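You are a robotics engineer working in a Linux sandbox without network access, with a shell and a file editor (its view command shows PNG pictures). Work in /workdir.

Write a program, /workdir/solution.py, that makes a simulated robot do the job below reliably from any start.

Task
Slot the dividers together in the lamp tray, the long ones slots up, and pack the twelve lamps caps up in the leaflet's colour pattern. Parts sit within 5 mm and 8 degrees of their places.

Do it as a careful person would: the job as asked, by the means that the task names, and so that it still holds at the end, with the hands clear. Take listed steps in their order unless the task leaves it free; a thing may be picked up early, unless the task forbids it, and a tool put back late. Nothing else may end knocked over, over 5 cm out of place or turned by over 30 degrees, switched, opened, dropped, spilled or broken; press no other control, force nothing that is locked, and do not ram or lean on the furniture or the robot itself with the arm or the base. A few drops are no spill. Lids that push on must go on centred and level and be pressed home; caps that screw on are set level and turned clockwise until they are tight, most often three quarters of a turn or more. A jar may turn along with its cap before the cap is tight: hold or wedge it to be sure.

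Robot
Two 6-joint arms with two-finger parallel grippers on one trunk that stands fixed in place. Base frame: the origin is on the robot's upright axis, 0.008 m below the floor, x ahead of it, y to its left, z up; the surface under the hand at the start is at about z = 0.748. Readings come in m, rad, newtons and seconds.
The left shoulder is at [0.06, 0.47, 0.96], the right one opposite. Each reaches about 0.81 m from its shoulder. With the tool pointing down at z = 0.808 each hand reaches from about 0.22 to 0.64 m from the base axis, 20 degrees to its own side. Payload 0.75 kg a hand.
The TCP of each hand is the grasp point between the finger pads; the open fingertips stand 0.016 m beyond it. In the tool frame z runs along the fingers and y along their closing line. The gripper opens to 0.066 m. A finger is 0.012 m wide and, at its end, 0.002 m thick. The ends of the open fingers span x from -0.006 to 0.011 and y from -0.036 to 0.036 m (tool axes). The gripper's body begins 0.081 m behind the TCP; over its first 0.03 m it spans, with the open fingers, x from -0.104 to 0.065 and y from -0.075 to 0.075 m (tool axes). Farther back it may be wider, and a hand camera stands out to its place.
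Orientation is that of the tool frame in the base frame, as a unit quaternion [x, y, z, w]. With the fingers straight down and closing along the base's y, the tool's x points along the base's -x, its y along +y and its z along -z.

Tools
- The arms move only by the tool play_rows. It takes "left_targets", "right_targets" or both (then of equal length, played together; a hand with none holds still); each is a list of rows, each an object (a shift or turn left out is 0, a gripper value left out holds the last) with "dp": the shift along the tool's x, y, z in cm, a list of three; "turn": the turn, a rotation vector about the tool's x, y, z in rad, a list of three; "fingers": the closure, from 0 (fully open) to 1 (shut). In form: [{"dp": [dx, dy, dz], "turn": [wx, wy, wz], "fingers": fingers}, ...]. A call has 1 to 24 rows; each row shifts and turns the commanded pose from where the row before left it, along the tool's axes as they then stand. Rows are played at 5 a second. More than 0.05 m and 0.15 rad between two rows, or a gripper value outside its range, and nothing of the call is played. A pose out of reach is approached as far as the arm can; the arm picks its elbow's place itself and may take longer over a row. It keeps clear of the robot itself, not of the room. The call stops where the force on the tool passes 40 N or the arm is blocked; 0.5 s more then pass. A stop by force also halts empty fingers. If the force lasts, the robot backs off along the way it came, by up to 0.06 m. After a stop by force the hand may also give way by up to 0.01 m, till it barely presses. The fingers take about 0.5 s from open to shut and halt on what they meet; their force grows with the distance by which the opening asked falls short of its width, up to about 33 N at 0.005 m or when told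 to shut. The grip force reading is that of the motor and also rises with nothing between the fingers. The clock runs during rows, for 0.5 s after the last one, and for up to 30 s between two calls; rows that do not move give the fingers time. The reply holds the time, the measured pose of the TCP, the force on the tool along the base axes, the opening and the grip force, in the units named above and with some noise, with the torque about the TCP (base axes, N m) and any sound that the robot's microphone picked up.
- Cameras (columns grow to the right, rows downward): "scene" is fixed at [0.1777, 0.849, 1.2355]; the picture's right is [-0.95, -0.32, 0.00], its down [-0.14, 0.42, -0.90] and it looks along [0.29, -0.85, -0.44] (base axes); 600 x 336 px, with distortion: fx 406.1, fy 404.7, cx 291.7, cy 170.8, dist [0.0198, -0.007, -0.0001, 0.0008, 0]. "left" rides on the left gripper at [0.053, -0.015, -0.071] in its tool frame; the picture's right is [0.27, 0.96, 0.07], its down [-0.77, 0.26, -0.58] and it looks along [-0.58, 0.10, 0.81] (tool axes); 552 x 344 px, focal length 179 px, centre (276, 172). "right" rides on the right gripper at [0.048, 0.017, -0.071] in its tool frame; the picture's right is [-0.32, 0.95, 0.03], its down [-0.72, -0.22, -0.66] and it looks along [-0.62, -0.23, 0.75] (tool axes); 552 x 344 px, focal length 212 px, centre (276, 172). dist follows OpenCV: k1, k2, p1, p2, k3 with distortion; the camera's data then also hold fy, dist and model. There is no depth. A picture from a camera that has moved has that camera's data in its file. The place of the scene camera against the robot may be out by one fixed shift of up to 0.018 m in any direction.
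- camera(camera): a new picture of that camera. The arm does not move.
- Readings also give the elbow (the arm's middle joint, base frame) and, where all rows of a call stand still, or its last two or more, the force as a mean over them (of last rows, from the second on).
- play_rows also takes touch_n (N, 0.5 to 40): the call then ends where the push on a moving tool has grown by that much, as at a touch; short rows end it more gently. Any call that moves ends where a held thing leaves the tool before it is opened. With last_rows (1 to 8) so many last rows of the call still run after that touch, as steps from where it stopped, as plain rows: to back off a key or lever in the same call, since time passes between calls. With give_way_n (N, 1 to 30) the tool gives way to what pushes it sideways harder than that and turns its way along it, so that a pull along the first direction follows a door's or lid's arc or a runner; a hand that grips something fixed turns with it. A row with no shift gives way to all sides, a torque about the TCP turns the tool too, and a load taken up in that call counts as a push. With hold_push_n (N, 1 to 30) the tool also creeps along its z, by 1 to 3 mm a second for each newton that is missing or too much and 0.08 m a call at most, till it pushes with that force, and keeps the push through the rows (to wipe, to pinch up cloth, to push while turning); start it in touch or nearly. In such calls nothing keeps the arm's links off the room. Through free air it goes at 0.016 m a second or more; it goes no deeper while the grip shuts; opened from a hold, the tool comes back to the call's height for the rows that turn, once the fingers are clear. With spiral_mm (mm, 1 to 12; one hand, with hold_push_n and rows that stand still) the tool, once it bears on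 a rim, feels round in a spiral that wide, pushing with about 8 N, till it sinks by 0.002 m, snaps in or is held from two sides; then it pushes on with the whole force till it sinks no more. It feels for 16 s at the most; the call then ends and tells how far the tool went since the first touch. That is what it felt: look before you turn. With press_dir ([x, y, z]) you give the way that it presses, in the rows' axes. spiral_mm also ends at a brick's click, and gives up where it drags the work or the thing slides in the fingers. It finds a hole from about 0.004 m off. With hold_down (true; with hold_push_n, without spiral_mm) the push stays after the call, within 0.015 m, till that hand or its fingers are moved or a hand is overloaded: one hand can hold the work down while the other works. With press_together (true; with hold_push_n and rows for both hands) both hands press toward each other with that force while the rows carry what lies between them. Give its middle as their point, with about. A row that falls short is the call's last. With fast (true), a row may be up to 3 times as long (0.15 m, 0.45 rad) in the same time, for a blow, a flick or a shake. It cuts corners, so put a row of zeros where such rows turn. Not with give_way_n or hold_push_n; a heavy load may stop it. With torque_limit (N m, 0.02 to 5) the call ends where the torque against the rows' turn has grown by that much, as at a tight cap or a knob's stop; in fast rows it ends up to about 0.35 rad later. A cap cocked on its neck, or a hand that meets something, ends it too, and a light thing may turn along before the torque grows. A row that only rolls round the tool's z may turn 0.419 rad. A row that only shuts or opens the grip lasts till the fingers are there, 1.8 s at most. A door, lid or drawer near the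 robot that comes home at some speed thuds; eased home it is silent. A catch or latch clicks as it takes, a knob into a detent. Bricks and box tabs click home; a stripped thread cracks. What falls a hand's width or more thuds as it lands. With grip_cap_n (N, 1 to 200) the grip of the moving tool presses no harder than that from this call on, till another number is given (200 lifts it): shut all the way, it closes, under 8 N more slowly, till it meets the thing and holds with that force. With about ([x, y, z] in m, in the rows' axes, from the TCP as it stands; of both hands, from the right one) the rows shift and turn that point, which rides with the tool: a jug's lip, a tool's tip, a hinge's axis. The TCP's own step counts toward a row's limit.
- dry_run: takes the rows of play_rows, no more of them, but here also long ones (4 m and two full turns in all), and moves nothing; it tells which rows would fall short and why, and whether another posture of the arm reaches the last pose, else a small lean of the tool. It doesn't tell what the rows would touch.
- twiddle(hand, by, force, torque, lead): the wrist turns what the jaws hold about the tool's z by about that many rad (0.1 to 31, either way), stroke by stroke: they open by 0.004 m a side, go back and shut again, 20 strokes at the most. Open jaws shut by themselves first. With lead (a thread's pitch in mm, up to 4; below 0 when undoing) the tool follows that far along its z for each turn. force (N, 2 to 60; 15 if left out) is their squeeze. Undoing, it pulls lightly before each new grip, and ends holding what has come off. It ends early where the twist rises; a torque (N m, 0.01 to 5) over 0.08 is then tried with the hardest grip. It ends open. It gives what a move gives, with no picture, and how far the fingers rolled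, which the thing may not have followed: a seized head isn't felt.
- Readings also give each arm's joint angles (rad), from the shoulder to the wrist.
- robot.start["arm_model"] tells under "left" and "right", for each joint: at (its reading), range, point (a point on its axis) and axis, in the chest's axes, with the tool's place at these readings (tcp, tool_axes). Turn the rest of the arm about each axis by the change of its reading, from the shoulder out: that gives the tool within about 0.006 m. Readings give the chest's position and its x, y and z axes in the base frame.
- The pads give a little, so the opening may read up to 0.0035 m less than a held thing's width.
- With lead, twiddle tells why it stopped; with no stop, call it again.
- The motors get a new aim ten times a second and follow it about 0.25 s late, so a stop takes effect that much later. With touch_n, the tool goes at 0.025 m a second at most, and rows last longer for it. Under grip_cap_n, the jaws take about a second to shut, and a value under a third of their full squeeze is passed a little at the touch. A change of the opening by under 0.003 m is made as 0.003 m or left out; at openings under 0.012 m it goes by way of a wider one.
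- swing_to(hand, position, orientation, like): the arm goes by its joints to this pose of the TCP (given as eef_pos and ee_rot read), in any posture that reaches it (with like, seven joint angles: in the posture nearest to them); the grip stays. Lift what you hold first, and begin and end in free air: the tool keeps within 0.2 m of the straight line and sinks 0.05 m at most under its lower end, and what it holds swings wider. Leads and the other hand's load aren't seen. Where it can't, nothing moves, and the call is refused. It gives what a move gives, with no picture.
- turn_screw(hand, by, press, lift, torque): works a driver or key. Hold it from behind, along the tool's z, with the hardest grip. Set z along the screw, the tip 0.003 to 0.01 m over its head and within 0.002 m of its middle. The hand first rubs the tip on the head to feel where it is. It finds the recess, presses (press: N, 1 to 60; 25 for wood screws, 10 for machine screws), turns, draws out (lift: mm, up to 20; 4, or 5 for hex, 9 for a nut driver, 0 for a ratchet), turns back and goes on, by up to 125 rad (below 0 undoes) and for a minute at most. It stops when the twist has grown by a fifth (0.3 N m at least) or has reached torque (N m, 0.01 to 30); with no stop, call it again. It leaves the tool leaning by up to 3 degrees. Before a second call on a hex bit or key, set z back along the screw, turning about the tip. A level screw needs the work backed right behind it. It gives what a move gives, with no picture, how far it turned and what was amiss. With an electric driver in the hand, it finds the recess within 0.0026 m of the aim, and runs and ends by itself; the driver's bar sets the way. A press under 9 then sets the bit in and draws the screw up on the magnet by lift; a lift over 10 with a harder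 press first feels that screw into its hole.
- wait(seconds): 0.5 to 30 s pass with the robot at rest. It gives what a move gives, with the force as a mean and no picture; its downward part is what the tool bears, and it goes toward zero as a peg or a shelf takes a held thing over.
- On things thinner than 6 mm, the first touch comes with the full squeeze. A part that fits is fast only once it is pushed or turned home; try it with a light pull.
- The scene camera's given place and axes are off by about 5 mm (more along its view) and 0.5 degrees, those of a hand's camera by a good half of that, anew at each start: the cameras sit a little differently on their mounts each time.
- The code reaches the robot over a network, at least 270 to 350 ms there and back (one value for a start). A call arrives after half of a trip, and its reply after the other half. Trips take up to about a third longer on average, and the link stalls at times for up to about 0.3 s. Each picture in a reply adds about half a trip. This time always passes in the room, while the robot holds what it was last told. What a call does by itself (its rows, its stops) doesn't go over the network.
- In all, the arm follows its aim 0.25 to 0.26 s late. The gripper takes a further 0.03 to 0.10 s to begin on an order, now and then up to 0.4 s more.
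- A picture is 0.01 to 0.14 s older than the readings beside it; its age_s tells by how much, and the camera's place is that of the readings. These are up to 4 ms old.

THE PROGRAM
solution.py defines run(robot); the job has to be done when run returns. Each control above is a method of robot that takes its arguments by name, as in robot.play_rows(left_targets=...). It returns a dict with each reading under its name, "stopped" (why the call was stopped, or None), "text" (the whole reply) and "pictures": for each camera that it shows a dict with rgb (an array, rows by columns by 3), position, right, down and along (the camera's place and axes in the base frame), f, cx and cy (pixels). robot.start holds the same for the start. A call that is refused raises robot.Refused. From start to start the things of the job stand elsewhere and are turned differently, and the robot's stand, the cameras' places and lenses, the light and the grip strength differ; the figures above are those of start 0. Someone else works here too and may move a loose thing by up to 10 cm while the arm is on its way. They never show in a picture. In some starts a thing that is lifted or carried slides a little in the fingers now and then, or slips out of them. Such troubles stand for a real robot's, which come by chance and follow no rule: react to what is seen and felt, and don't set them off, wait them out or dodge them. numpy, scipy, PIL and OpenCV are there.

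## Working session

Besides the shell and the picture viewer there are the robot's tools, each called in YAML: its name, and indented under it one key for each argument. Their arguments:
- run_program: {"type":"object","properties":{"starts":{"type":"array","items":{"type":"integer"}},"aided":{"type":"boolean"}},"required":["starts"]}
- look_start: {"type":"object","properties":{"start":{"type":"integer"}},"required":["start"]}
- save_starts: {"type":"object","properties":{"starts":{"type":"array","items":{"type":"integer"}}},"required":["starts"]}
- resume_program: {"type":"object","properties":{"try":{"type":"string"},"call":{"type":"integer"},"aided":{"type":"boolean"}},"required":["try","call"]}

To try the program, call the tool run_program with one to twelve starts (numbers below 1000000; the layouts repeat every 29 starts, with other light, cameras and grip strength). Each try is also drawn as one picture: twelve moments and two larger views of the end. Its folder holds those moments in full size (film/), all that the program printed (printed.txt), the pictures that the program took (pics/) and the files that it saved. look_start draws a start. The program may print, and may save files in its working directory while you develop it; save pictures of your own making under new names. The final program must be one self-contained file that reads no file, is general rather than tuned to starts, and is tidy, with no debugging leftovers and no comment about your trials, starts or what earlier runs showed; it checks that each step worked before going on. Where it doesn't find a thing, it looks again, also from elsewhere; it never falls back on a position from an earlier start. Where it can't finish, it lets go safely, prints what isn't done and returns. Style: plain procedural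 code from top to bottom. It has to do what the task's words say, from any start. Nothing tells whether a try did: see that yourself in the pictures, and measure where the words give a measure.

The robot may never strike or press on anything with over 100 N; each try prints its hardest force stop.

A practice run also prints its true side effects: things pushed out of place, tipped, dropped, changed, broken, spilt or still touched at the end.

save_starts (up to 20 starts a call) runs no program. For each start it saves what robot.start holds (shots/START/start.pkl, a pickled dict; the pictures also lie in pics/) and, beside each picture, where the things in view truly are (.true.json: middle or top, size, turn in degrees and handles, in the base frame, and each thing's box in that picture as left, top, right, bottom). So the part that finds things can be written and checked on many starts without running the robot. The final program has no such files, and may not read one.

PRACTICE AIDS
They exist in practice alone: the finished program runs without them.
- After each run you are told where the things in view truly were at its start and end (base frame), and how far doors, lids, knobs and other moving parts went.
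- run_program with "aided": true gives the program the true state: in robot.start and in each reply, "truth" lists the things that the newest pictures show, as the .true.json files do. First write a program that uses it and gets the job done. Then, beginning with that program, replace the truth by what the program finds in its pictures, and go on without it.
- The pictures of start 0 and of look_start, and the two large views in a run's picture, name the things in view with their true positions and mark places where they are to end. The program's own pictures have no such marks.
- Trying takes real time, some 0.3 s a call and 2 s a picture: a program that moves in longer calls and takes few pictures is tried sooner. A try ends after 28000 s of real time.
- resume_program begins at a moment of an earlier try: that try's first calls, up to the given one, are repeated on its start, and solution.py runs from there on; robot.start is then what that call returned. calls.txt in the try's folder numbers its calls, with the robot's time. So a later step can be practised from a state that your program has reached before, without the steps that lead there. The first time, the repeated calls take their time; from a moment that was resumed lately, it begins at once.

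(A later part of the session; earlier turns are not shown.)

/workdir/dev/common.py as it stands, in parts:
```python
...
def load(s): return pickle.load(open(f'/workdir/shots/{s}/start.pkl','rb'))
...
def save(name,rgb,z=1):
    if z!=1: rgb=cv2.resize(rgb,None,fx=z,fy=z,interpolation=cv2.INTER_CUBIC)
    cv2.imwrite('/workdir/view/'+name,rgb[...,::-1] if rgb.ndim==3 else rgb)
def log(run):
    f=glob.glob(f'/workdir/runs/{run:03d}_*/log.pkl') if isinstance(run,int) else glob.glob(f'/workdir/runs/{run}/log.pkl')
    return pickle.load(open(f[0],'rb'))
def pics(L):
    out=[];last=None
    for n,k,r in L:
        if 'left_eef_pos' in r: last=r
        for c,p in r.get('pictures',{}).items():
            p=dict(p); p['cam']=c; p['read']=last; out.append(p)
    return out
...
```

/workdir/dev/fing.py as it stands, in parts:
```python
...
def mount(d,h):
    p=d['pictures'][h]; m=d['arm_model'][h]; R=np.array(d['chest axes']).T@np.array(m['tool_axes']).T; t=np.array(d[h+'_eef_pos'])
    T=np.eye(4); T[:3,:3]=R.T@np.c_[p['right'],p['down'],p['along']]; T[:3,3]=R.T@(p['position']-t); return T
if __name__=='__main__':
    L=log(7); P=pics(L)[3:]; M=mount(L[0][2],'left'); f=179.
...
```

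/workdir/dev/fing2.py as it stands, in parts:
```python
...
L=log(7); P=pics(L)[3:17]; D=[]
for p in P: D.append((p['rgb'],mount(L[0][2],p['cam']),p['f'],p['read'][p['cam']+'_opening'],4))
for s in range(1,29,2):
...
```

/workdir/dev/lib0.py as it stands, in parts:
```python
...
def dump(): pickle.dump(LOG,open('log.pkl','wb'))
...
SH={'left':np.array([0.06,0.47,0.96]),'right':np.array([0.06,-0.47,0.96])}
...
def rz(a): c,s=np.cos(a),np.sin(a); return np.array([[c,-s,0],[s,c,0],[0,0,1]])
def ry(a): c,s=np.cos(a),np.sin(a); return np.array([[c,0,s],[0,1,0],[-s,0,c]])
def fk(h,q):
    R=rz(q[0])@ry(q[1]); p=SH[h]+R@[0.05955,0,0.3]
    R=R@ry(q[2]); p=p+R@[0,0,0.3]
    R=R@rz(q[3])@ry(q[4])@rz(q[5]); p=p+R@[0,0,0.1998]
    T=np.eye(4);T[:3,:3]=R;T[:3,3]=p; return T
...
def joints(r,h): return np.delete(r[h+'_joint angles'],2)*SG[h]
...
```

View /workdir/view/a.png

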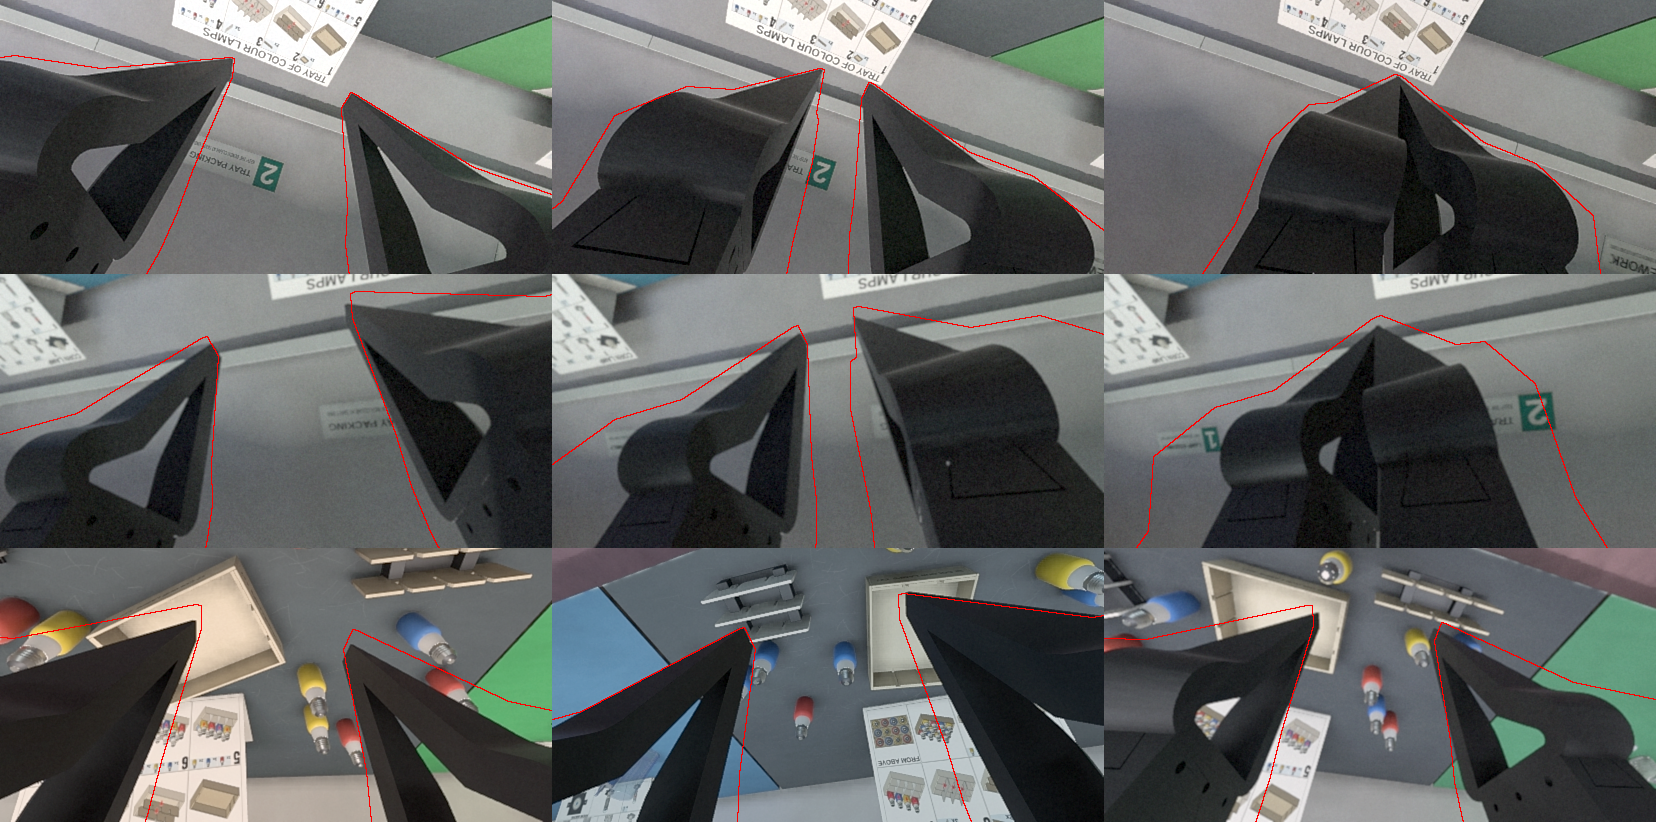

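```bash
cd /workdir/dev; cat > trk.py <<'E'
from common import *; from lib0 import *; from fing import mount
from scipy import ndimage
np.set_printoptions(suppress=True,linewidth=220,precision=2)
DIM=dict(TL=110.5,TW=80.5,TH=50.,wall=4.,endw=4.,liner=4.,floor=3.,gy=26.,gw=2.4,gm=5.,gd=5.,LL=105.75,SL=75.75,DH=56.,t=2.,sx=52.,sw=2.4,sm=6.,sd=5.,sdep=28.,cx=3.,cz=6.,
  ssx=26.,ssw=2.4,ssm=6.,ssd=5.)
X,Y,Z=np.eye(3); O=np.zeros(3)
def seg(a,b,bright,face,ch=0,tag=0,trim=1.0):
    a,b=np.array(a,float),np.array(b,float); return [a,b,np.array(bright,float),np.array(face,float),ch,tag]
def tray_segs(d):
    E=[];L,W,H=d['TL'],d['TW'],d['TH']; w=W-d['wall']; l=L-d['endw']-d['liner']; g,gw,gm=d['gy'],d['gw'],d['gm']
    for a in (-1,1):
        E+=[seg([-L,a*W,H],[L,a*W,H],-a*Y,Z,0,'outL'),seg([a*L,-W,H],[a*L,W,H],-a*X,Z,0,'outS'),seg([-l,a*w,H],[l,a*w,H],a*Y,-a*Y,0,'inL'),seg([-l,a*w,d['floor']],[l,a*w,d['floor']],-a*Y,-a*Y,0,'flL')]
        for y0,y1 in ((-w,-g-gm),(-g+gm,g-gm),(g+gm,w)):
            E+=[seg([a*l,y0,H],[a*l,y1,H],a*X,-a*X,0,'inS'),seg([a*l,y0,d['floor']],[a*l,y1,d['floor']],-a*X,-a*X,0,'flS')]
        for b in (-1,1):
            E+=[seg([a*(L-d['endw']),b*g-3,H],[a*(L-d['endw']),b*g+3,H],a*X,-a*X,0,'gback')]
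            for c in (-1,1): E+=[seg([a*l,b*g+c*gw,8],[a*l,b*g+c*gw,H-8],c*Y,-a*X,0,'groove')]
    return E
def div_segs(d,long):
    E=[];L=d['LL' if long else 'SL'];H=d['DH'];t=d['t']
    cuts=[-L]+([c*d['sx']+e*d['sm'] for c in (-1,0,1) for e in (-1,1)] if long else [])+[L]
    for a in (-1,1):
        for x0,x1 in zip(cuts[::2],cuts[1::2]): E+=[seg([x0,a*t,H],[x1,a*t,H],-a*Y,Z,0,'top')]
        E+=[seg([a*L,-t,H],[a*L,t,H],-a*X,Z,0,'tip')]
        E+=[seg([-L+5,a*t,0],[L-5,a*t,0],Z,a*Y,1,'bot')]
        for b in (-1,1):
            E+=[seg([b*L,a*t,8],[b*L,a*t,H],-b*X,a*Y,1,'end')]
            if long:
                for c in (-1,0,1): E+=[seg([c*d['sx']+b*d['sw'],a*t,30],[c*d['sx']+b*d['sw'],a*t,H-6],b*X,a*Y,1,'slot')]
    return E
def segs(kind,d): return tray_segs(d) if kind=='tray' else div_segs(d,kind=='long')
CNT={k:[max(1,int(np.linalg.norm(s[1]-s[0])/1.5)-1) for s in segs(k,DIM)] for k in ('tray','long','short')}
def dense(kind,d):
    out=[];tags=[]
    for (a,b,B,N,ch,tag),n in zip(segs(kind,d),CNT[kind]):
        u=(np.arange(n)[:,None]+1)/(n+1); out.append(np.c_[(a+u*(b-a))*1e-3,np.tile(np.r_[(b-a)/(n+1)*1e-3,B,N,ch],(n,1))]); tags+=[kind+'.'+tag]*n
    return np.vstack(out),np.array(tags)
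def boxes(kind,d):
    if kind=='tray':
        L,W,H=d['TL'],d['TW'],d['TH']; w=W-d['wall']; l=L-d['endw']-d['liner']
        B=[[[-L,w,0],[L,W,H]],[[-L,-W,0],[L,-w,H]],[[l,-W,0],[L,W,H]],[[-L,-W,0],[-l,W,H]]]
    elif kind=='lamp': return None
    else:
        L=d['LL' if kind=='long' else 'SL']; B=[[[-L,-2,0],[L,2,56]]]
    return np.array(B)*1e-3+[[[3e-4],[-3e-4]]]
PROF=np.array([[16,0],[20,1.5],[22,6],[22,28],[22,49],[21,53],[19,56],[17,57.5]],float)
def proj(cam,Xw):
    P=(Xw-cam['T'][:3,3])@cam['T'][:3,:3]; return P[...,:2]/np.maximum(P[...,2:],1e-3)*cam['f']+[275.5,171.5],P[...,2]
def app(T,P): return P@T[:3,:3].T+T[:3,3]
def twist(v):
    T=np.eye(4);T[:3,:3]=cv2.Rodrigues(np.array(v[3:],float))[0];T[:3,3]=v[:3];return T
PHI=np.arange(72)*np.pi/36
def lamp_edges(cam,T,s):
    V=np.array([[r*np.cos(PHI),r*np.sin(PHI),z+0*PHI] for r,z in PROF]).transpose(0,2,1).reshape(-1,3)*1e-3
    uv,z=proj(cam,app(T,V*s))
    if z.min()<0.02: return np.zeros((0,13))
    H=V[cv2.convexHull(np.float32(uv),returnPoints=False)[:,0]]; H=np.vstack([H,H[:1]]); l=np.r_[0,np.cumsum(np.linalg.norm(np.diff(H,axis=0),axis=1))]
    u=np.linspace(0,l[-1],161); Q=np.c_[tuple(np.interp(u,l,H[:,k]) for k in range(3))]; P=(Q[1:]+Q[:-1])/2
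    E=np.c_[P,np.diff(Q,axis=0),[0,0,0.028]-P,np.zeros((160,4))]
    P=V[-72:]; rad=np.c_[np.cos(PHI),np.sin(PHI),0*PHI]
    return np.vstack([E,np.c_[P,np.cross(Z,rad)*PROF[-1,0]*1e-3*np.pi/36,rad-0.4*Z,rad+0.1*Z,np.zeros(72)]])
def blocked(t,eye,P,s,own):
    Ti=np.linalg.inv(t['T']); e=app(Ti,eye)/s; D=app(Ti,P)/s-e; D[np.abs(D)<1e-9]=1e-9; hit=np.zeros(len(P),bool)
    if t['kind']!='lamp':
        for lo,hi in boxes(t['kind'],DIM):
            m=np.where(own,0,0.0015)[:,None]
            a,b=(lo-m-e)/D,(hi+m-e)/D; t0=np.minimum(a,b).max(1); t1=np.maximum(a,b).min(1); hit|=(t0<t1)&(t0<1)&(t1>0)
        return hit
    for r,z0,z1,self_ in ((.0235,0,.055,False),(.016,.0585,.075,True),(.0145,.075,.102,True)):
        a,b=(z0-e[2])/D[:,2],(z1-e[2])/D[:,2]; t0=np.clip(np.minimum(a,b),0,1); t1=np.clip(np.maximum(a,b),0,1)
        u=np.clip(-(D[:,:2]@e[:2])/(D[:,:2]**2).sum(1),t0,t1); hit|=(t0<t1)&(np.linalg.norm(e[:2]+u[:,None]*D[:,:2],axis=1)<r)&(self_|~own)
    return hit
FING=np.array([[17,-4,10,3],[-32,-20,20,23],[-44,-27,28,25],[-55,-29,30,26],[-63,-25,24,26],[-80,-25,24,26]],float)
def fmask(M,f,o):
    m=np.zeros((344,552),np.uint8)
    for sg in (-1,1):
        S=np.array([[[x,sg*(o*500+y),z] for x in (a,b) for y in (0,t)] for z,a,b,t in FING])*1e-3
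        for i in range(len(FING)-1): cv2.fillConvexPoly(m,cv2.convexHull(np.int32(np.round(proj(dict(T=M,f=f),S[i:i+2].reshape(-1,3))[0]))),1)
    return cv2.dilate(m,np.ones((9,9)))
CH={'red':2,'yellow':3,'blue':4}
DEN={k:dense(k,DIM) for k in CNT}
def samples(cam,things,s):
    eye=cam['T'][:3,3]; R=[]
    for i,t in enumerate(things):
        E=lamp_edges(cam,t['T'],s) if t['kind']=='lamp' else DEN[t['kind']][0]
        if not len(E): continue
        Rm=t['T'][:3,:3]; P=app(t['T'],E[:,:3]*s); uv,z=proj(cam,P); tg=proj(cam,P+E[:,3:6]@Rm.T*s*0.1)[0]-uv; l=np.linalg.norm(tg,axis=1)+1e-9
        n=tg[:,::-1]*[1,-1]/l[:,None]; n*=np.sign(((proj(cam,P+E[:,6:9]@Rm.T*1e-3)[0]-uv)*n).sum(1))[:,None]
        v=eye-P; v/=np.linalg.norm(v,axis=1)[:,None]
        ok=(z>0.02)&(uv>3).all(1)&(uv<[548,340]).all(1)&(((E[:,9:12]@Rm.T*v).sum(1)>0.08)|~E[:,9:12].any(1))
        keep=np.diff(np.floor(np.cumsum(l*10*ok)/3),prepend=0)>0
        if t['kind']!='lamp': keep|=np.char.endswith(DEN[t['kind']][1],'tip')
        ok&=keep
        ch=np.full(len(E),CH[t['colour']]) if t['kind']=='lamp' else E[:,12]
        R.append(np.c_[P,uv,n,ch,np.full(len(E),i),np.arange(len(E)),E[:,:3]][ok])
    R=np.vstack(R); ok=cam['mask'][R[:,4].astype(int),R[:,3].astype(int)]==0
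    for i,t in enumerate(things): ok&=~blocked(t,eye,R[:,:3],s,R[:,8]==i)
    return R[ok]
def channels(rgb,gamma=1):
    a=cv2.GaussianBlur(np.float32((rgb/255.)**gamma*255),(0,0),0.6); r,g,b=a.transpose(2,0,1); y=.35*r+.5*g+.15*b
    return np.dstack([y,r-np.maximum(g,b),np.minimum(r,g)-b,b-(r+g)/2])
def peaks(cam,R,reach):
    o=np.arange(-reach-1.5,reach+1.6,.5); uv,n,ch=R[:,3:5],R[:,5:7],R[:,7].astype(int); tg=n[:,::-1]*[1,-1]
    pts=np.float32(uv[:,None]+o[:,None]*n[:,None])
    pr=sum(cv2.remap(cam['img'],pts+np.float32(k*tg[:,None]),None,cv2.INTER_CUBIC,borderMode=cv2.BORDER_REPLICATE) for k in (-1,0,1))/3
    bad=cv2.remap(cam['mask'],pts,None,cv2.INTER_NEAREST,borderValue=1)[:,2:-2]>0
    lum=pr[:,2:-2,0]; pr=pr[np.arange(len(R)),:,np.maximum(ch-1,0)]
    g=pr[:,2:]-pr[:,:-2]; g[ch==1]=np.abs(g[ch==1])
    a,b,c=g[:,:-2],g[:,1:-1],g[:,2:]; w=np.clip((b/(lum+30)-0.025)/0.1,0,1)*((b>a)&(b>=c)&~bad)
    return o[2:-2],o[2:-2]+0.25*np.clip((a-c)/np.minimum(a-2*b+c,-1e-6),-1,1),w
def jac_cam(cam,R):
    P=(R[:,:3]-cam['T'][:3,3])@cam['T'][:3,:3]; n=R[:,5:7]; g=cam['f']/P[:,2:]*np.c_[n,-(n*P[:,:2]).sum(1)/P[:,2]]
    return -np.c_[g,np.cross(P,g)]
RNG=np.random.default_rng(0)
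def search(J,o,w,sig0):
    k=J.shape[1]; Zs=RNG.normal(size=(3000,k)); sp=1.; rows=np.arange(len(J))[:,None]; sig=sig0
    while True:
        tab=np.zeros_like(w)
        for d in range(-int(4*sig)-1,int(4*sig)+2): tab=np.maximum(tab,ndimage.shift(w,(0,d),order=0)*np.exp(-.5*(d*.5/sig)**2))
        tab[:,[0,-1]]=0
        sc=tab[rows,np.clip(np.round((J@Zs.T-o[0])*2).astype(int),0,len(o)-1)].sum(0)-2*(Zs**2).sum(1)
        best=Zs[np.argsort(-sc)[:30]]
        if sig<1: return best[0]
        C=np.linalg.cholesky(np.linalg.inv(np.eye(k)*4+J.T@J/len(J)/sig**2*3))
        Zs=np.vstack([best,np.repeat(best,40,0)+RNG.normal(size=(1200,k))@C.T]); sig*=0.75
def nearest(cam,R,reach):
    o,d,w=peaks(cam,R,reach); j=np.argmax(w*np.exp(-.5*(d/reach*1.5)**2),1); i=np.arange(len(R)); return d[i,j],w[i,j]
def fit_cam(cam,things,s,sd):
    R=samples(cam,things,s)[::2]; o,d,w=peaks(cam,R,40); cam['T']=cam['T']@twist(search(jac_cam(cam,R)*sd,o,w,5)*sd)
    for reach in (5,3,2,2):
        R=samples(cam,things,s); d,w=nearest(cam,R,reach); J=jac_cam(cam,R); x=np.zeros(6)
        for it in range(6):
            W=w/(1+((d-J@x)/(reach/4))**2); x=np.linalg.solve(J.T@(J*W[:,None])+np.diag(1/sd**2),J.T@(W*d))
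        cam['T']=cam['T']@twist(x)
    R=samples(cam,things,s); d,w=nearest(cam,R,2.5); cam['obs']=(R,d,w)
def things_of(tr):
    out=[]
    for t in tr:
        k='tray' if 'tray' in t['name'] else 'lamp' if 'lamp' in t['name'] else t['name'].split()[0]
        out.append(dict(kind=k,colour=t['name'].split()[0],T=twist([*t['centre'][:2],t['foot_top_z'][0],0,0,np.radians(t['yaw'])])))
    return out
def draw(cam,R,d,w,z=3):
    im=cv2.resize(cam['rgb'],None,fx=z,fy=z,interpolation=cv2.INTER_CUBIC)
    for r,a,b in zip(R,d,w): cv2.circle(im,tuple(np.int32(np.round(((r[3:5]+.5)*z-.5)*16))),16,(0,255,0) if b>0 and abs(a)<1 else (255,0,255),-1,cv2.LINE_AA,4)
    return im
if __name__=='__main__':
    L=log(6); things=things_of(L[0][2]['truth']); s=0.955; out=[]
    for i,p in enumerate(pics(L)[3:]):
        h=p['cam']; T=np.eye(4); T[:3,:3]=Rot.from_matrix(np.c_[p['right'],p['down'],p['along']]).as_matrix(); T[:3,3]=p['position']
        prev=[c['dv'] for c in out if c['h']==h]; 
        cam=dict(T0=T,T=T@twist(np.median(prev,0)) if prev else T,f=p['f'],h=h,read=p['read'],rgb=p['rgb'],img=channels(p['rgb']),mask=fmask(mount(L[0][2],h),p['f'],p['read'][h+'_opening']))
        fit_cam(cam,things,s,np.array([.008]*3+[.04]*3))
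        D=np.linalg.inv(T)@cam['T']; cam['dv']=np.r_[D[:3,3],Rot.from_matrix(D[:3,:3]).as_rotvec()]; R,d,w=cam['obs']
        if i%6==0: print(i,h,cam['dv'][:3]*1e3,np.degrees(cam['dv'][3:]),len(R),'%.2f %.2f'%(np.mean((w>0)&(abs(d)<1)),np.median(abs(d[w>0]))))
        del cam['img']; out.append(cam)
    print([round(np.mean((c['obs'][2]>0)&(abs(c['obs'][1])<1)),2).item() for c in out])
    pickle.dump((things,out),open('fit6.pkl','wb')); save('a.png',draw(out[0],*out[0]['obs'])[:750])
E
time python3 trk.py
```

```text
0 left [-5.8  -2.3  -4.93] [ 1.06 -2.08 -4.24] 801 0.93 0.27
6 left [-6.86 -1.41 -4.23] [ 0.1  -1.87 -4.47] 819 0.92 0.25
12 left [-1.14 -4.38 -2.96] [ 1.93 -2.86 -3.06] 619 0.96 0.23
18 left [-7.53 -0.83 -5.5 ] [ 0.66 -1.71 -4.46] 685 0.93 0.24
24 left [-7.55  3.28  0.94] [-3.99  1.32 -2.32] 549 0.95 0.25
30 left [-7.26 -1.68 -2.78] [-0.86 -2.23 -4.14] 860 0.95 0.25
36 left [-3.22 -2.35 -1.04] [-0.04 -3.03 -3.55] 708 0.98 0.22
42 left [-8.75  3.37  0.97] [-3.63  0.72 -3.09] 576 0.94 0.25
48 right [-2.32 -3.85 -4.68] [-1.63  3.34 -6.13] 518 0.88 0.34
54 right [-1.99 -0.25 -2.73] [-0.71  1.16 -6.29] 427 0.81 0.42
60 right [-2.93 -4.6  -5.51] [-2.14  3.41 -5.93] 560 0.90 0.31
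66 right [-2.03 -3.99 -3.65] [-2.7   2.79 -5.2 ] 564 0.91 0.28
72 right [-2.89  1.97 -4.04] [ 0.92  3.89 -6.06] 428 0.89 0.35
78 right [-3.6   3.5  -3.19] [ 1.06  4.59 -6.13] 305 0.87 0.37
84 right [-3.1   3.47 -3.03] [ 0.91  2.31 -6.51] 256 0.85 0.29
[0.93, 0.95, 0.93, 0.95, 0.96, 0.95, 0.92, 0.93, 0.98, 0.98, 0.92, 0.94, 0.96, 0.89, 0.97, 0.97, 0.96, 0.94, 0.93, 0.96, 0.98, 0.92, 0.94, 0.97, 0.95, 0.92, 0.96, 0.95, 0.97, 0.96, 0.95, 0.93, 0.96, 0.95, 0.96, 0.98, 0.98, 0.89, 0.92, 0.93, 0.96, 0.93, 0.94, 0.98, 0.98, 0.86, 0.91, 0.87, 0.88, 0.9, 0.86, 0.78, 0.81, 0.91, 0.81, 0.96, 0.95, 0.88, 0.95, 0.84, 0.9, 0.86, 0.94, 0.9, 0.94, 0.92, 0.91, 0.81, 0.91, 0.86, 0.84, 0.91, 0.89, 0.86, 0.88, 0.82, 0.92, 0.94, 0.87, 0.91, 0.9, 0.85, 0.84, 0.87, 0.85, 0.83, 0.8, 0.84, 0.92, 0.95]
real	0m15.771s
user	0m29.455s
sys	0m0.598s
```

View /workdir/view/a.png

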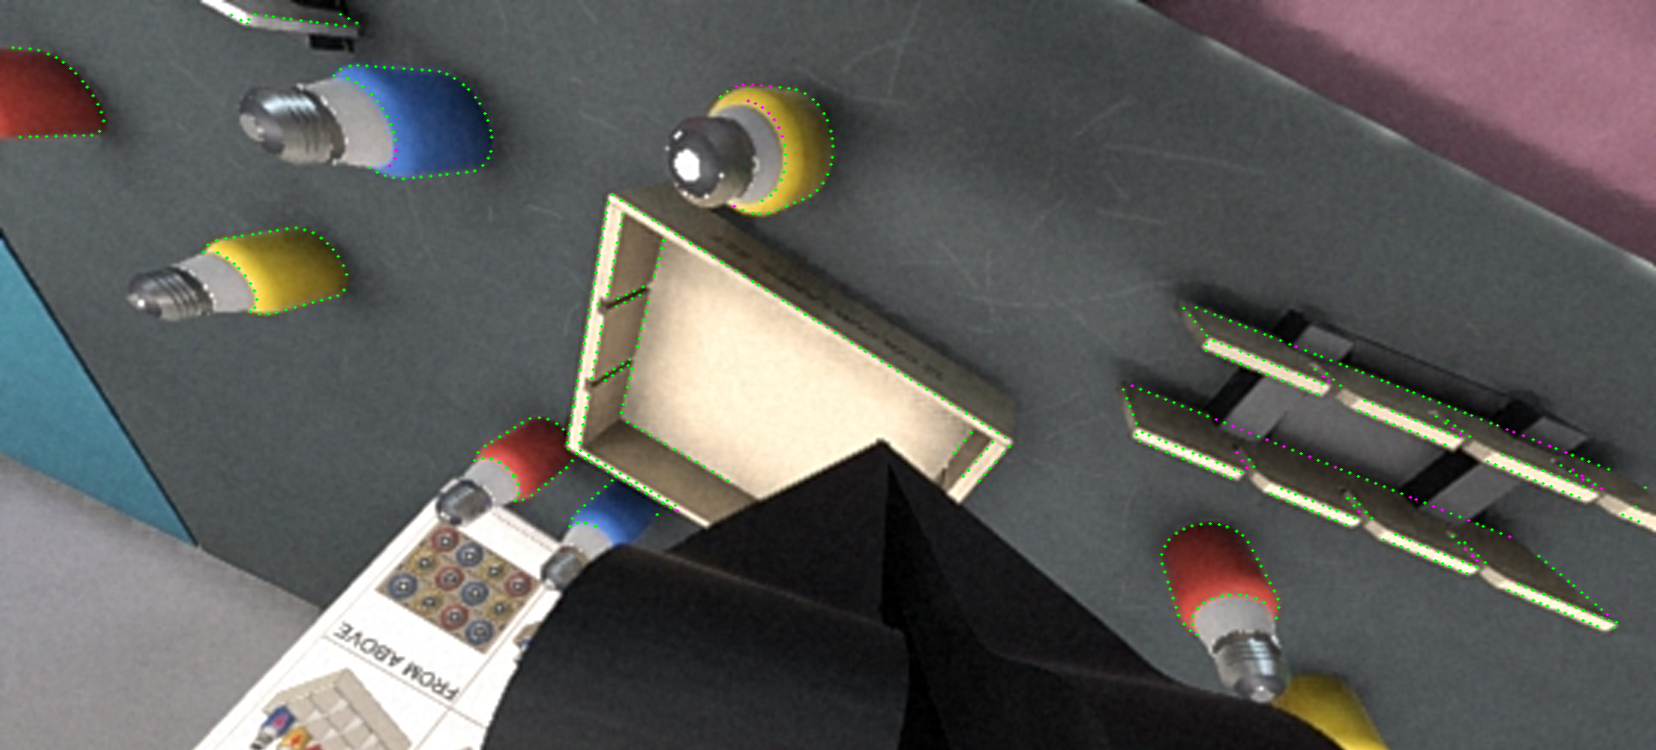

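```bash
cd /workdir/dev; cat > ba.py <<'E'
import sys,trk
from trk import *
gamma=float(sys.argv[1])
things,C=pickle.load(open('fit6.pkl','rb')); s=0.955
names=['TW','TH','wall','endw','liner','floor','gy','gw','LL','SL','DH','t','sx','sw']
nT=len(things)*6; nD=len(names); nP=PROF.size; K=nT+nD+nP+5
for it in range(5):
    A=np.zeros((K,K));b=np.zeros(K);st=[];res={'left':[],'right':[]}
    dD={k:np.stack([dense(k,{**DIM,n:DIM[n]+1})[0][:,:3]-DEN[k][0][:,:3] for n in names],2) for k in DEN}
    for c in C:
        c['img']=channels(c['rgb'],gamma); R=samples(c,things,s); d,w=nearest(c,R,2); del c['img']
        Jc=jac_cam(c,R); g=-Jc[:,:3]@c['T'][:3,:3].T; J=np.zeros((len(R),K))
        for i,t in enumerate(things):
            m=R[:,8]==i; gl=g[m]@t['T'][:3,:3]; J[m,6*i:6*i+6]=np.c_[gl,np.cross(R[m,10:13]*s,gl)]; J[m,-1]=(gl*R[m,10:13]).sum(1)
            hb=-5+(c['h']=='right')
            if t['kind']!='lamp':
                J[m,nT:nT+nD]=np.einsum('ni,nik->nk',gl,dD[t['kind']][R[m,9].astype(int)])*s; J[m,hb]=-1.*(R[m,7]==0)
            else:
                P=R[m,10:13]*1e3; wz=np.array([np.interp(P[:,2],PROF[:,1],e) for e in np.eye(len(PROF))]).T; rad=P[:,:2]/np.linalg.norm(P[:,:2],axis=1)[:,None]
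                J[m,nT+nD:nT+nD+nP]=np.stack([wz*(gl[:,:2]*rad).sum(1)[:,None],wz*gl[:,2:]],2).reshape(-1,nP)*1e-3*s; J[m,hb+2]=-1
        bl=J[:,-5:-1]@bloom if it else 0
        W=w/(1+((d-bl)/0.4)**2)*(1 if c['h']=='left' else .3); Hc=np.linalg.inv(Jc.T@(Jc*W[:,None])); B=Jc.T@(J*W[:,None]); bc=Jc.T@(W*d)
        A+=J.T@(J*W[:,None])-B.T@Hc@B; b+=J.T@(W*d)-B.T@Hc@bc; st.append((Hc,B,bc)); res[c['h']]+=list(abs(d-bl)[w>0])
    sd=np.r_[np.tile([.002,.002,1e-6,1e-6,1e-6,.01],len(things)),[2]*nD,[.3]*nP,[1]*4,.01]
    for i,t in enumerate(things):
        if t['kind'] in('long','short'): sd[6*i+2]=.001; sd[6*i+3]=.01
    x=np.linalg.solve(A+np.diag(1/sd**2),b); bloom=x[-5:-1]; s+=x[-1]
    for c,(Hc,B,bc) in zip(C,st): c['T']=c['T']@twist(Hc@(bc-B@x)); c['cov']=Hc
    for i,t in enumerate(things): t['T']=t['T']@twist(x[6*i:6*i+6])
    for n,v in zip(names,x[nT:]): DIM[n]+=v
    PROF+=x[nT+nD:nT+nD+nP].reshape(-1,2); DEN.update({k:dense(k,DIM) for k in CNT})
    print(it,s,bloom,[np.median(v) for v in res.values()])
print({n:round(float(DIM[n]),2) for n in names}); print(PROF.T)
for t in things[:6]: print(t['kind'],t['T'][:3,3]*1e3,Rot.from_matrix(t['T'][:3,:3]).as_euler('xyz',degrees=True))
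pickle.dump((things,C),open('ba6.pkl','wb'))
E
export OMP_NUM_THREADS=1; python3 ba.py 2.2 | tail -10 | head -4;  python3 ba.py 1
```

```text
4 0.9531862846451356 [0.1  0.2  0.13 0.14] [np.float64(0.09538144595107279), np.float64(0.13793760491535068)]
{'TW': 80.55, 'TH': 49.58, 'wall': 3.86, 'endw': 3.38, 'liner': 4.24, 'floor': 3.3, 'gy': 26.1, 'gw': 2.69, 'LL': 105.94, 'SL': 74.83, 'DH': 55.59, 't': 1.96, 'sx': 52.14, 'sw': 2.64}
[[15.98 20.56 21.84 21.99 21.25 20.43 18.93 16.35]
 [ 0.07  1.83  5.88 28.04 48.89 52.63 55.62 58.02]]
0 0.9539019329544816 [ 0.16  0.39 -0.11 -0.09] [np.float64(0.22370828688144684), np.float64(0.3263046145439148)]
1 0.9538557783023147 [ 0.19  0.46 -0.13 -0.11] [np.float64(0.10304133580309387), np.float64(0.15258872256235892)]
2 0.9538749641858969 [ 0.2   0.48 -0.13 -0.11] [np.float64(0.09733681173051706), np.float64(0.14083540322083574)]
3 0.9539118678034266 [ 0.2   0.49 -0.13 -0.11] [np.float64(0.09750494241943747), np.float64(0.13875757146052126)]
4 0.9539203857502551 [ 0.2   0.49 -0.13 -0.1 ] [np.float64(0.09695262544845375), np.float64(0.1394365850185343)]
{'TW': 80.58, 'TH': 49.65, 'wall': 3.88, 'endw': 3.48, 'liner': 4.21, 'floor': 3.29, 'gy': 26.08, 'gw': 2.77, 'LL': 105.87, 'SL': 74.68, 'DH': 55.92, 't': 2.03, 'sx': 52.15, 'sw': 2.68}
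[[16.   20.44 21.73 21.99 21.81 20.94 19.64 16.26]
 [-0.01  1.78  5.09 28.04 48.56 53.37 56.17 58.08]]
tray [474.94  81.13 748.  ] [ -0.     0.   -91.92]
long [313.86 317.97 752.94] [ -0.17  -0.   -82.37]
long [353.75 323.51 752.89] [ -0.03   0.   -82.37]
short [ 324.75 -255.81  752.64] [ 0.34 -0.   92.12]
short [ 365.1  -253.79  752.8 ] [ 0.03 -0.   92.09]
short [ 405.41 -252.47  752.8 ] [-0.21  0.   92.07]
```

```bash
cd /workdir/dev; cat > kin.py <<'E'
from trk import *
things,C=pickle.load(open('ba6.pkl','rb')); L0=log(6)[0][2]
def frames(h,q):
    R=rz(q[0]); ax=[Z,R[:,1],R[:,1]]; R=R@ry(q[1]); e=SH[h]+R@[0.05955,0,0.3]; R=R@ry(q[2]); w=e+0.3*R[:,2]; ax.append(R[:,2]); R=R@rz(q[3]); ax.append(R[:,1]); R=R@ry(q[4]); ax.append(R[:,2])
    return np.array(ax),np.array([SH[h],SH[h],e,w,w,w])
for h in SH:
    M=mount(L0,h); rows_=[];prev=None
    for c in C:
        if c['h']!=h: continue
        q=joints(c['read'],h); ax,pt=frames(h,q); T0,T=c['T0'],c['T']; tool=T0@np.linalg.inv(M); tt=T@np.linalg.inv(M)
        y=np.r_[tt[:3,3]-tool[:3,3],Rot.from_matrix(T[:3,:3]@T0[:3,:3].T).as_rotvec()]
        J=np.vstack([np.cross(ax,tool[:3,3]-pt).T,ax.T])
        ms=[(0.8,pt[1]+.7*(pt[2]-pt[1]),2),(.85,pt[2]+.6*(pt[3]-pt[2]),3),(.7,app(tool,np.array([-.012,0,-.11])),6)]
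        tau=np.array([sum(m*9.81*np.cross(p-pt[j],-Z)@ax[j] for m,p,n in ms if j<n) for j in range(6)])
        dq=q-prev if prev is not None else q*0; prev=q
        rows_.append((q,y,J,tau,dq,tool,tt))
    from scipy.optimize import least_squares
    def model(x,r,use):
        q,y,J,tau,dq,tool,tt=r; x=x.reshape(-1,6)
        d=x[0]+x[2]*tau+x[3]*np.sign(dq)*(abs(dq)>.01)+x[4]*np.sin(q)+x[5]*np.cos(q)+x[6]*np.tanh(tau/.02)+x[8]*np.sin(2*q)+x[9]*np.cos(2*q)
        T=twist(x[7])@fk(h,q+d)@np.linalg.inv(fk(h,q))@tool@twist(x[1])
        return np.r_[tt[:3,3]-T[:3,3],Rot.from_matrix(tt[:3,:3]@T[:3,:3].T).as_rotvec()]
    for use in ([0,1],[0,1,2],[0,1,2,6],[0,1,2,3,6],[0,1,2,3,6,7],[0,1,2,3,4,5,6],range(10)):
        sd=np.full((10,6),1e-7); base=np.array([[.04]*6,[.003]*3+[.006]*3,[.02]*6,[.01]*6,[.01]*6,[.01]*6,[.01]*6,[.005]*6,[.01]*6,[.01]*6]); sd[list(use)]=base[list(use)]; sd=sd.ravel(); act=sd>1e-6
        def full(z): x=np.zeros(60); x[act]=z*sd[act]; return x
        z=least_squares(lambda z:np.r_[z,np.ravel([model(full(z),r,use)/([.0005]*3+[.002]*3) for r in rows_])],np.zeros(act.sum()),max_nfev=4).x
        E=np.array([model(full(z),r,use) for r in rows_]); print(h,use,E.std(0)*1e3)
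        if list(use) in([0,1,2,3,6],): print(full(z).reshape(-1,6)[use]*1e3); keep=E
    for r,e in list(zip(rows_,keep))[:12]: print(r[0],r[4],np.round(np.linalg.solve(r[2],e)*1e3,1))
E
export OMP_NUM_THREADS=1; python3 kin.py
```

```text
left [0, 1] [0.88 1.8  2.51 3.02 2.36 0.89]
left [0, 1, 2] [0.82 1.74 0.59 4.28 2.99 0.89]
left [0, 1, 2, 6] [0.78 1.71 0.59 4.38 3.11 0.81]
left [0, 1, 2, 3, 6] [0.8  1.61 0.55 4.34 3.18 0.88]
[[ -1.91 -73.43  56.32 -43.86 -60.13 -18.9 ]
 [ -1.69  -0.94   9.34  -1.59  -1.94  -0.32]
 [  0.     4.46  -5.41  20.26  35.51 -13.13]
 [  0.85  -0.84  -1.92  -0.54  -1.07   0.1 ]
 [ -0.    -4.59   3.52   1.1   -2.25  -1.69]]
left [0, 1, 2, 3, 6, 7] [0.21 0.24 0.16 0.92 1.   0.78]
left [0, 1, 2, 3, 4, 5, 6] [0.68 1.22 0.68 4.18 3.25 1.3 ]
left range(0, 10) [0.2  0.24 0.15 0.86 1.05 0.73]
[-0.84  0.24  1.59  0.    1.17 -0.96] [-0.  0.  0.  0.  0. -0.] [-1.2  5.9 -8.9 -0.7  5.  -1.5]
[-0.81 -0.25  2.11 -0.    0.63 -1.64] [ 0.02 -0.5   0.51 -0.   -0.54 -0.68] [-11.9   0.7  -6.5  22.8  12.2 -25.1]
[-0.8  -0.03  2.27 -0.01  0.25 -0.4 ] [ 0.01  0.23  0.16 -0.01 -0.38  1.24] [ -9.8  -1.3  -0.8  39.1   4.2 -44.3]
[-0.77 -0.01  2.27  0.01  0.23 -0.94] [ 0.03  0.02  0.    0.02 -0.02 -0.54] [ -7.3  -3.3   3.   33.6  -1.2 -35.9]
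[-0.57  0.21  1.51 -0.01  1.23  0.22] [ 0.2   0.22 -0.76 -0.02  1.    1.16] [ 3.   3.7 -6.2 -1.4  4.9  3.5]
[-0.86  0.32  1.36 -0.    1.42 -1.49] [-0.29  0.11 -0.15  0.01  0.2  -1.71] [ 2.   3.3 -4.2 -4.2  2.   2. ]
[-0.85  0.26  1.68  0.    0.96 -0.82] [ 0.   -0.05  0.32  0.   -0.46  0.67] [-1.8  1.7 -1.9  1.7 -0.2 -3.5]
[-0.84  0.02  1.86 -0.01  0.72 -1.12] [ 0.01 -0.25  0.18 -0.01 -0.25 -0.31] [ -5.5   0.6  -0.3  11.6  -0.3 -12.3]
[-0.88  0.07  1.81  0.    0.93 -1.62] [-0.04  0.05 -0.05  0.01  0.21 -0.49] [-3.4  5.  -7.9  3.   5.7 -6.2]
[-0.68  0.45  1.26  0.    0.98  1.21] [ 0.2   0.39 -0.55  0.    0.05  2.83] [  0.1 -12.6  23.    4.9 -17.1  -1.7]
[-0.68  0.07  2.05  0.01  0.71  1.18] [ 0.   -0.38  0.78  0.01 -0.27 -0.03] [ -8.7   0.8  -6.1  11.7   9.4 -18.1]
[-0.78  0.23  1.53  0.    1.21 -0.2 ] [-0.1   0.15 -0.52 -0.01  0.51 -1.39] [ -0.4   8.3 -12.6   0.5   6.9  -1.7]
right [0, 1] [0.43 0.47 0.59 0.97 1.17 0.61]
right [0, 1, 2] [0.43 0.43 0.33 1.15 1.38 0.62]
right [0, 1, 2, 6] [0.43 0.43 0.33 1.14 1.39 0.62]
right [0, 1, 2, 3, 6] [0.39 0.42 0.33 1.11 1.4  0.61]
[[ 20.21  20.91 -12.43 -65.69   8.56 -55.63]
 [  3.77   2.26  -6.91   1.68  -2.03  -1.06]
 [  0.    -0.93  -0.49  -7.71   1.52  -0.26]
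 [ -0.17   0.25   0.62  -0.12   0.43   0.03]
 [  0.     1.31  -0.78   0.4    0.56  -0.29]]
right [0, 1, 2, 3, 6, 7] [0.21 0.24 0.22 0.91 0.97 0.46]
right [0, 1, 2, 3, 4, 5, 6] [0.31 0.34 0.38 1.06 1.34 0.62]
right range(0, 10) [0.19 0.22 0.22 0.91 0.94 0.51]
[0.85 0.29 1.7  0.01 0.64 0.85] [0. 0. 0. 0. 0. 0.] [ 1.4 -2.   5.1 -3.4 -6.2  3. ]
[0.89 0.4  1.52 0.01 0.8  0.23] [ 0.04  0.11 -0.18  0.    0.15 -0.62] [ 0.7 -0.9  0.9 -1.1  0.9  1.7]
[ 1.09  0.8   0.61 -0.    1.37  1.87] [ 0.2   0.41 -0.91 -0.01  0.57  1.64] [ -0.1  10.3 -20.1   0.3  11.5   0.3]
[ 1.04  0.42  1.48 -0.01  0.76  0.82] [-0.05 -0.38  0.87 -0.   -0.61 -1.05] [-0.9  0.8 -1.5  0.4  1.2 -0.4]
[ 0.99  0.45  1.04 -0.    1.46  0.76] [-0.05  0.03 -0.44  0.    0.7  -0.06] [-0.1 -2.2  5.2  0.2 -3.4 -0.6]
[0.94 0.32 1.71 0.   0.58 0.46] [-0.05 -0.13  0.67  0.   -0.89 -0.3 ] [-0.6 -0.9  0.9 -0.7 -0.1  0.7]
[ 1.03  0.74  0.73 -0.    1.46 -0.01] [ 0.09  0.42 -0.99 -0.    0.89 -0.47] [-0.8  4.6 -9.1  0.8  5.6 -1.2]
[ 1.03  0.74  0.92 -0.    1.15  0.07] [-0.    0.01  0.19  0.   -0.31  0.08] [-0.2  4.2 -8.   0.   5.4 -0. ]
[ 1.    0.46  1.18 -0.    1.2   1.8 ] [-0.03 -0.28  0.27 -0.    0.04  1.73] [ 2.   3.1 -5.8 -2.9  4.3  3.4]
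[ 1.    0.36  1.32 -0.    1.25  0.05] [-0.01 -0.11  0.14  0.    0.05 -1.74] [-0.  -3.2  6.   0.3 -4.2 -0.9]
[ 1.05  0.75  0.78 -0.    1.41  1.89] [ 0.05  0.39 -0.54  0.    0.17  1.83] [ -0.3   6.8 -15.3   1.   10.8  -0.9]
[0.85 0.62 0.9  0.   1.6  0.41] [-0.19 -0.12  0.12  0.    0.19 -1.47] [ 1.6 -0.6  0.9 -0.2 -1.4  0.8]
```

```bash
cd /workdir/dev; sed -i 's/for use in (.*):$/for use in ([0,1,7],[0,1,2,7],[0,1,2,6,7],[0,1,2,3,6,7]):/; s/if list(use) in(\[0,1,2,3,6\],)/if list(use) in([0,1,7],[0,1,2,3,6,7],)/; s/T=twist(x\[7\])@fk/T=twist([*SH[h],0,0,0])@twist(x[7])@twist([*-SH[h],0,0,0])@fk/; s/\[.005\]\*6/[.005]*3+[.03]*3/; s/    for r,e in list.*/    for r,e in list(zip(rows_,keep))[:14]: print(r[0],r[4],e*1e3)/' kin.py; export OMP_NUM_THREADS=1; python3 kin.py
```

```text
left [0, 1, 7] [0.22 0.24 0.27 0.94 0.91 0.73]
[[  8.91   0.55 -10.15 -44.32 -60.64  -3.27]
 [ -2.78  -0.35   1.18  -0.77   1.4   -0.1 ]
 [-15.34   2.47   0.14   0.98   5.44   5.01]]
left [0, 1, 2, 7] [0.22 0.24 0.27 0.92 0.92 0.72]
left [0, 1, 2, 6, 7] [0.21 0.24 0.27 0.94 0.91 0.72]
left [0, 1, 2, 3, 6, 7] [0.2  0.24 0.17 0.99 0.89 0.74]
[[  8.93   2.31 -10.59 -44.52 -61.06  -3.27]
 [ -2.75  -0.34   1.23  -0.76   1.59  -0.05]
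 [  0.    -0.22   0.24   0.88  -0.14  -4.15]
 [ -0.11   0.36  -0.12   0.09  -0.26  -0.08]
 [ -0.     0.14  -0.66  -0.26  -0.26   0.18]
 [-15.47   2.62   0.42   1.35   5.55   5.02]]
[-0.84  0.24  1.59  0.    1.17 -0.96] [-0.  0.  0.  0.  0. -0.] [ 0.09 -0.36  0.14  0.35 -0.56  0.35]
[-0.81 -0.25  2.11 -0.    0.63 -1.64] [ 0.02 -0.5   0.51 -0.   -0.54 -0.68] [-0.19 -0.31 -0.07  1.17  0.07 -0.82]
[-0.8  -0.03  2.27 -0.01  0.25 -0.4 ] [ 0.01  0.23  0.16 -0.01 -0.38  1.24] [-0.22 -0.08 -0.09 -2.09  0.88 -1.61]
[-0.77 -0.01  2.27  0.01  0.23 -0.94] [ 0.03  0.02  0.    0.02 -0.02 -0.54] [-0.31 -0.03 -0.03 -2.4   0.21 -1.36]
[-0.57  0.21  1.51 -0.01  1.23  0.22] [ 0.2   0.22 -0.76 -0.02  1.    1.16] [-0.05 -0.13  0.14 -1.17 -0.98 -0.11]
[-0.86  0.32  1.36 -0.    1.42 -1.49] [-0.29  0.11 -0.15  0.01  0.2  -1.71] [ 0.06  0.09  0.13 -1.24  0.7  -0.19]
[-0.85  0.26  1.68  0.    0.96 -0.82] [ 0.   -0.05  0.32  0.   -0.46  0.67] [ 0.05  0.13 -0.09  0.86 -0.55  0.31]
[-0.84  0.02  1.86 -0.01  0.72 -1.12] [ 0.01 -0.25  0.18 -0.01 -0.25 -0.31] [-0.02 -0.16 -0.18  0.41 -0.46  0.07]
[-0.88  0.07  1.81  0.    0.93 -1.62] [-0.04  0.05 -0.05  0.01  0.21 -0.49] [ 0.11 -0.04  0.08 -0.03  0.56 -0.41]
[-0.68  0.45  1.26  0.    0.98  1.21] [ 0.2   0.39 -0.55  0.    0.05  2.83] [ 0.64  0.44  0.05 -0.83  1.28 -0.76]
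[-0.68  0.07  2.05  0.01  0.71  1.18] [ 0.   -0.38  0.78  0.01 -0.27 -0.03] [ 0.14  0.06  0.16 -0.35 -0.65  0.28]
[-0.78  0.23  1.53  0.    1.21 -0.2 ] [-0.1   0.15 -0.52 -0.01  0.51 -1.39] [-0.14 -0.3  -0.01 -0.03 -0.49  0.17]
[-0.84  0.78  0.7  -0.    1.76 -1.07] [-0.06  0.56 -0.83 -0.    0.55 -0.87] [-0.64  0.38 -0.14 -1.33 -0.71  1.54]
[-0.94  0.56  0.97  0.    1.65 -0.82] [-0.09 -0.22  0.27  0.   -0.11  0.25] [ 0.27 -0.22 -0.11  1.28  1.09  0.08]
right [0, 1, 7] [0.23 0.25 0.24 0.96 0.9  0.5 ]
[[ 12.72  -3.16   0.94 -63.93   8.95 -55.85]
 [  4.11   2.12  -5.26   0.89  -2.76  -1.27]
 [  1.83   2.73  -0.55  -4.47   0.53   7.14]]
right [0, 1, 2, 7] [0.22 0.24 0.24 0.95 0.93 0.48]
right [0, 1, 2, 6, 7] [0.22 0.24 0.24 0.95 0.94 0.48]
right [0, 1, 2, 3, 6, 7] [0.22 0.24 0.22 0.92 0.96 0.46]
[[ 12.7   -0.88  -1.46 -63.83   6.96 -55.75]
 [  4.09   2.12  -5.1    0.89  -2.82  -1.23]
 [ -0.    -0.14   0.5   -4.85   2.02  -1.91]
 [ -0.07  -0.06   0.22  -0.2    0.32   0.05]
 [  0.    -0.05  -0.09   0.31   0.46  -0.37]
 [  1.61   2.42   0.19  -4.9    0.71   7.13]]
[0.85 0.29 1.7  0.01 0.64 0.85] [0. 0. 0. 0. 0. 0.] [ 0.07 -0.02 -0.32  1.   -1.72  0.77]
[0.89 0.4  1.52 0.01 0.8  0.23] [ 0.04  0.11 -0.18  0.    0.15 -0.62] [-0.06  0.06  0.02 -0.98  0.65 -0.28]
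[ 1.09  0.8   0.61 -0.    1.37  1.87] [ 0.2   0.41 -0.91 -0.01  0.57  1.64] [-0.01 -0.41  0.1   0.69  0.84 -0.69]
[ 1.04  0.42  1.48 -0.01  0.76  0.82] [-0.05 -0.38  0.87 -0.   -0.61 -1.05] [ 0.34  0.1   0.2  -0.27  0.47 -0.16]
[ 0.99  0.45  1.04 -0.    1.46  0.76] [-0.05  0.03 -0.44  0.    0.7  -0.06] [ 0.19 -0.11 -0.37  0.39 -0.11  0.24]
[0.94 0.32 1.71 0.   0.58 0.46] [-0.05 -0.13  0.67  0.   -0.89 -0.3 ] [ 0.22 -0.15  0.14 -0.52  0.4  -0.25]
[ 1.03  0.74  0.73 -0.    1.46 -0.01] [ 0.09  0.42 -0.99 -0.    0.89 -0.47] [ 0.07 -0.12  0.09  0.23 -0.38 -0.2 ]
[ 1.03  0.74  0.92 -0.    1.15  0.07] [-0.    0.01  0.19  0.   -0.31  0.08] [-0.28  0.08 -0.04 -0.54 -0.41 -0.26]
[ 1.    0.46  1.18 -0.    1.2   1.8 ] [-0.03 -0.28  0.27 -0.    0.04  1.73] [-0.03  0.46  0.26 -1.61 -0.12 -0.7 ]
[ 1.    0.36  1.32 -0.    1.25  0.05] [-0.01 -0.11  0.14  0.    0.05 -1.74] [-0.23 -0.04 -0.02  0.75 -0.98  0.71]
[ 1.05  0.75  0.78 -0.    1.41  1.89] [ 0.05  0.39 -0.54  0.    0.17  1.83] [ 0.12 -0.16  0.65  0.09  1.82  0.5 ]
[0.85 0.62 0.9  0.   1.6  0.41] [-0.19 -0.12  0.12  0.    0.19 -1.47] [-0.18  0.42 -0.25  0.83 -0.6   0.68]
[ 0.93  0.34  1.51 -0.    0.81 -0.63] [ 0.08 -0.28  0.61 -0.01 -0.79 -1.05] [-0.   -0.1   0.06  1.11 -0.2  -0.61]
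[ 0.86  0.48  1.07  0.    1.42 -1.01] [-0.07  0.14 -0.44  0.01  0.62 -0.37] [ 0.17  0.51  0.25 -1.83  1.06 -0.24]
```

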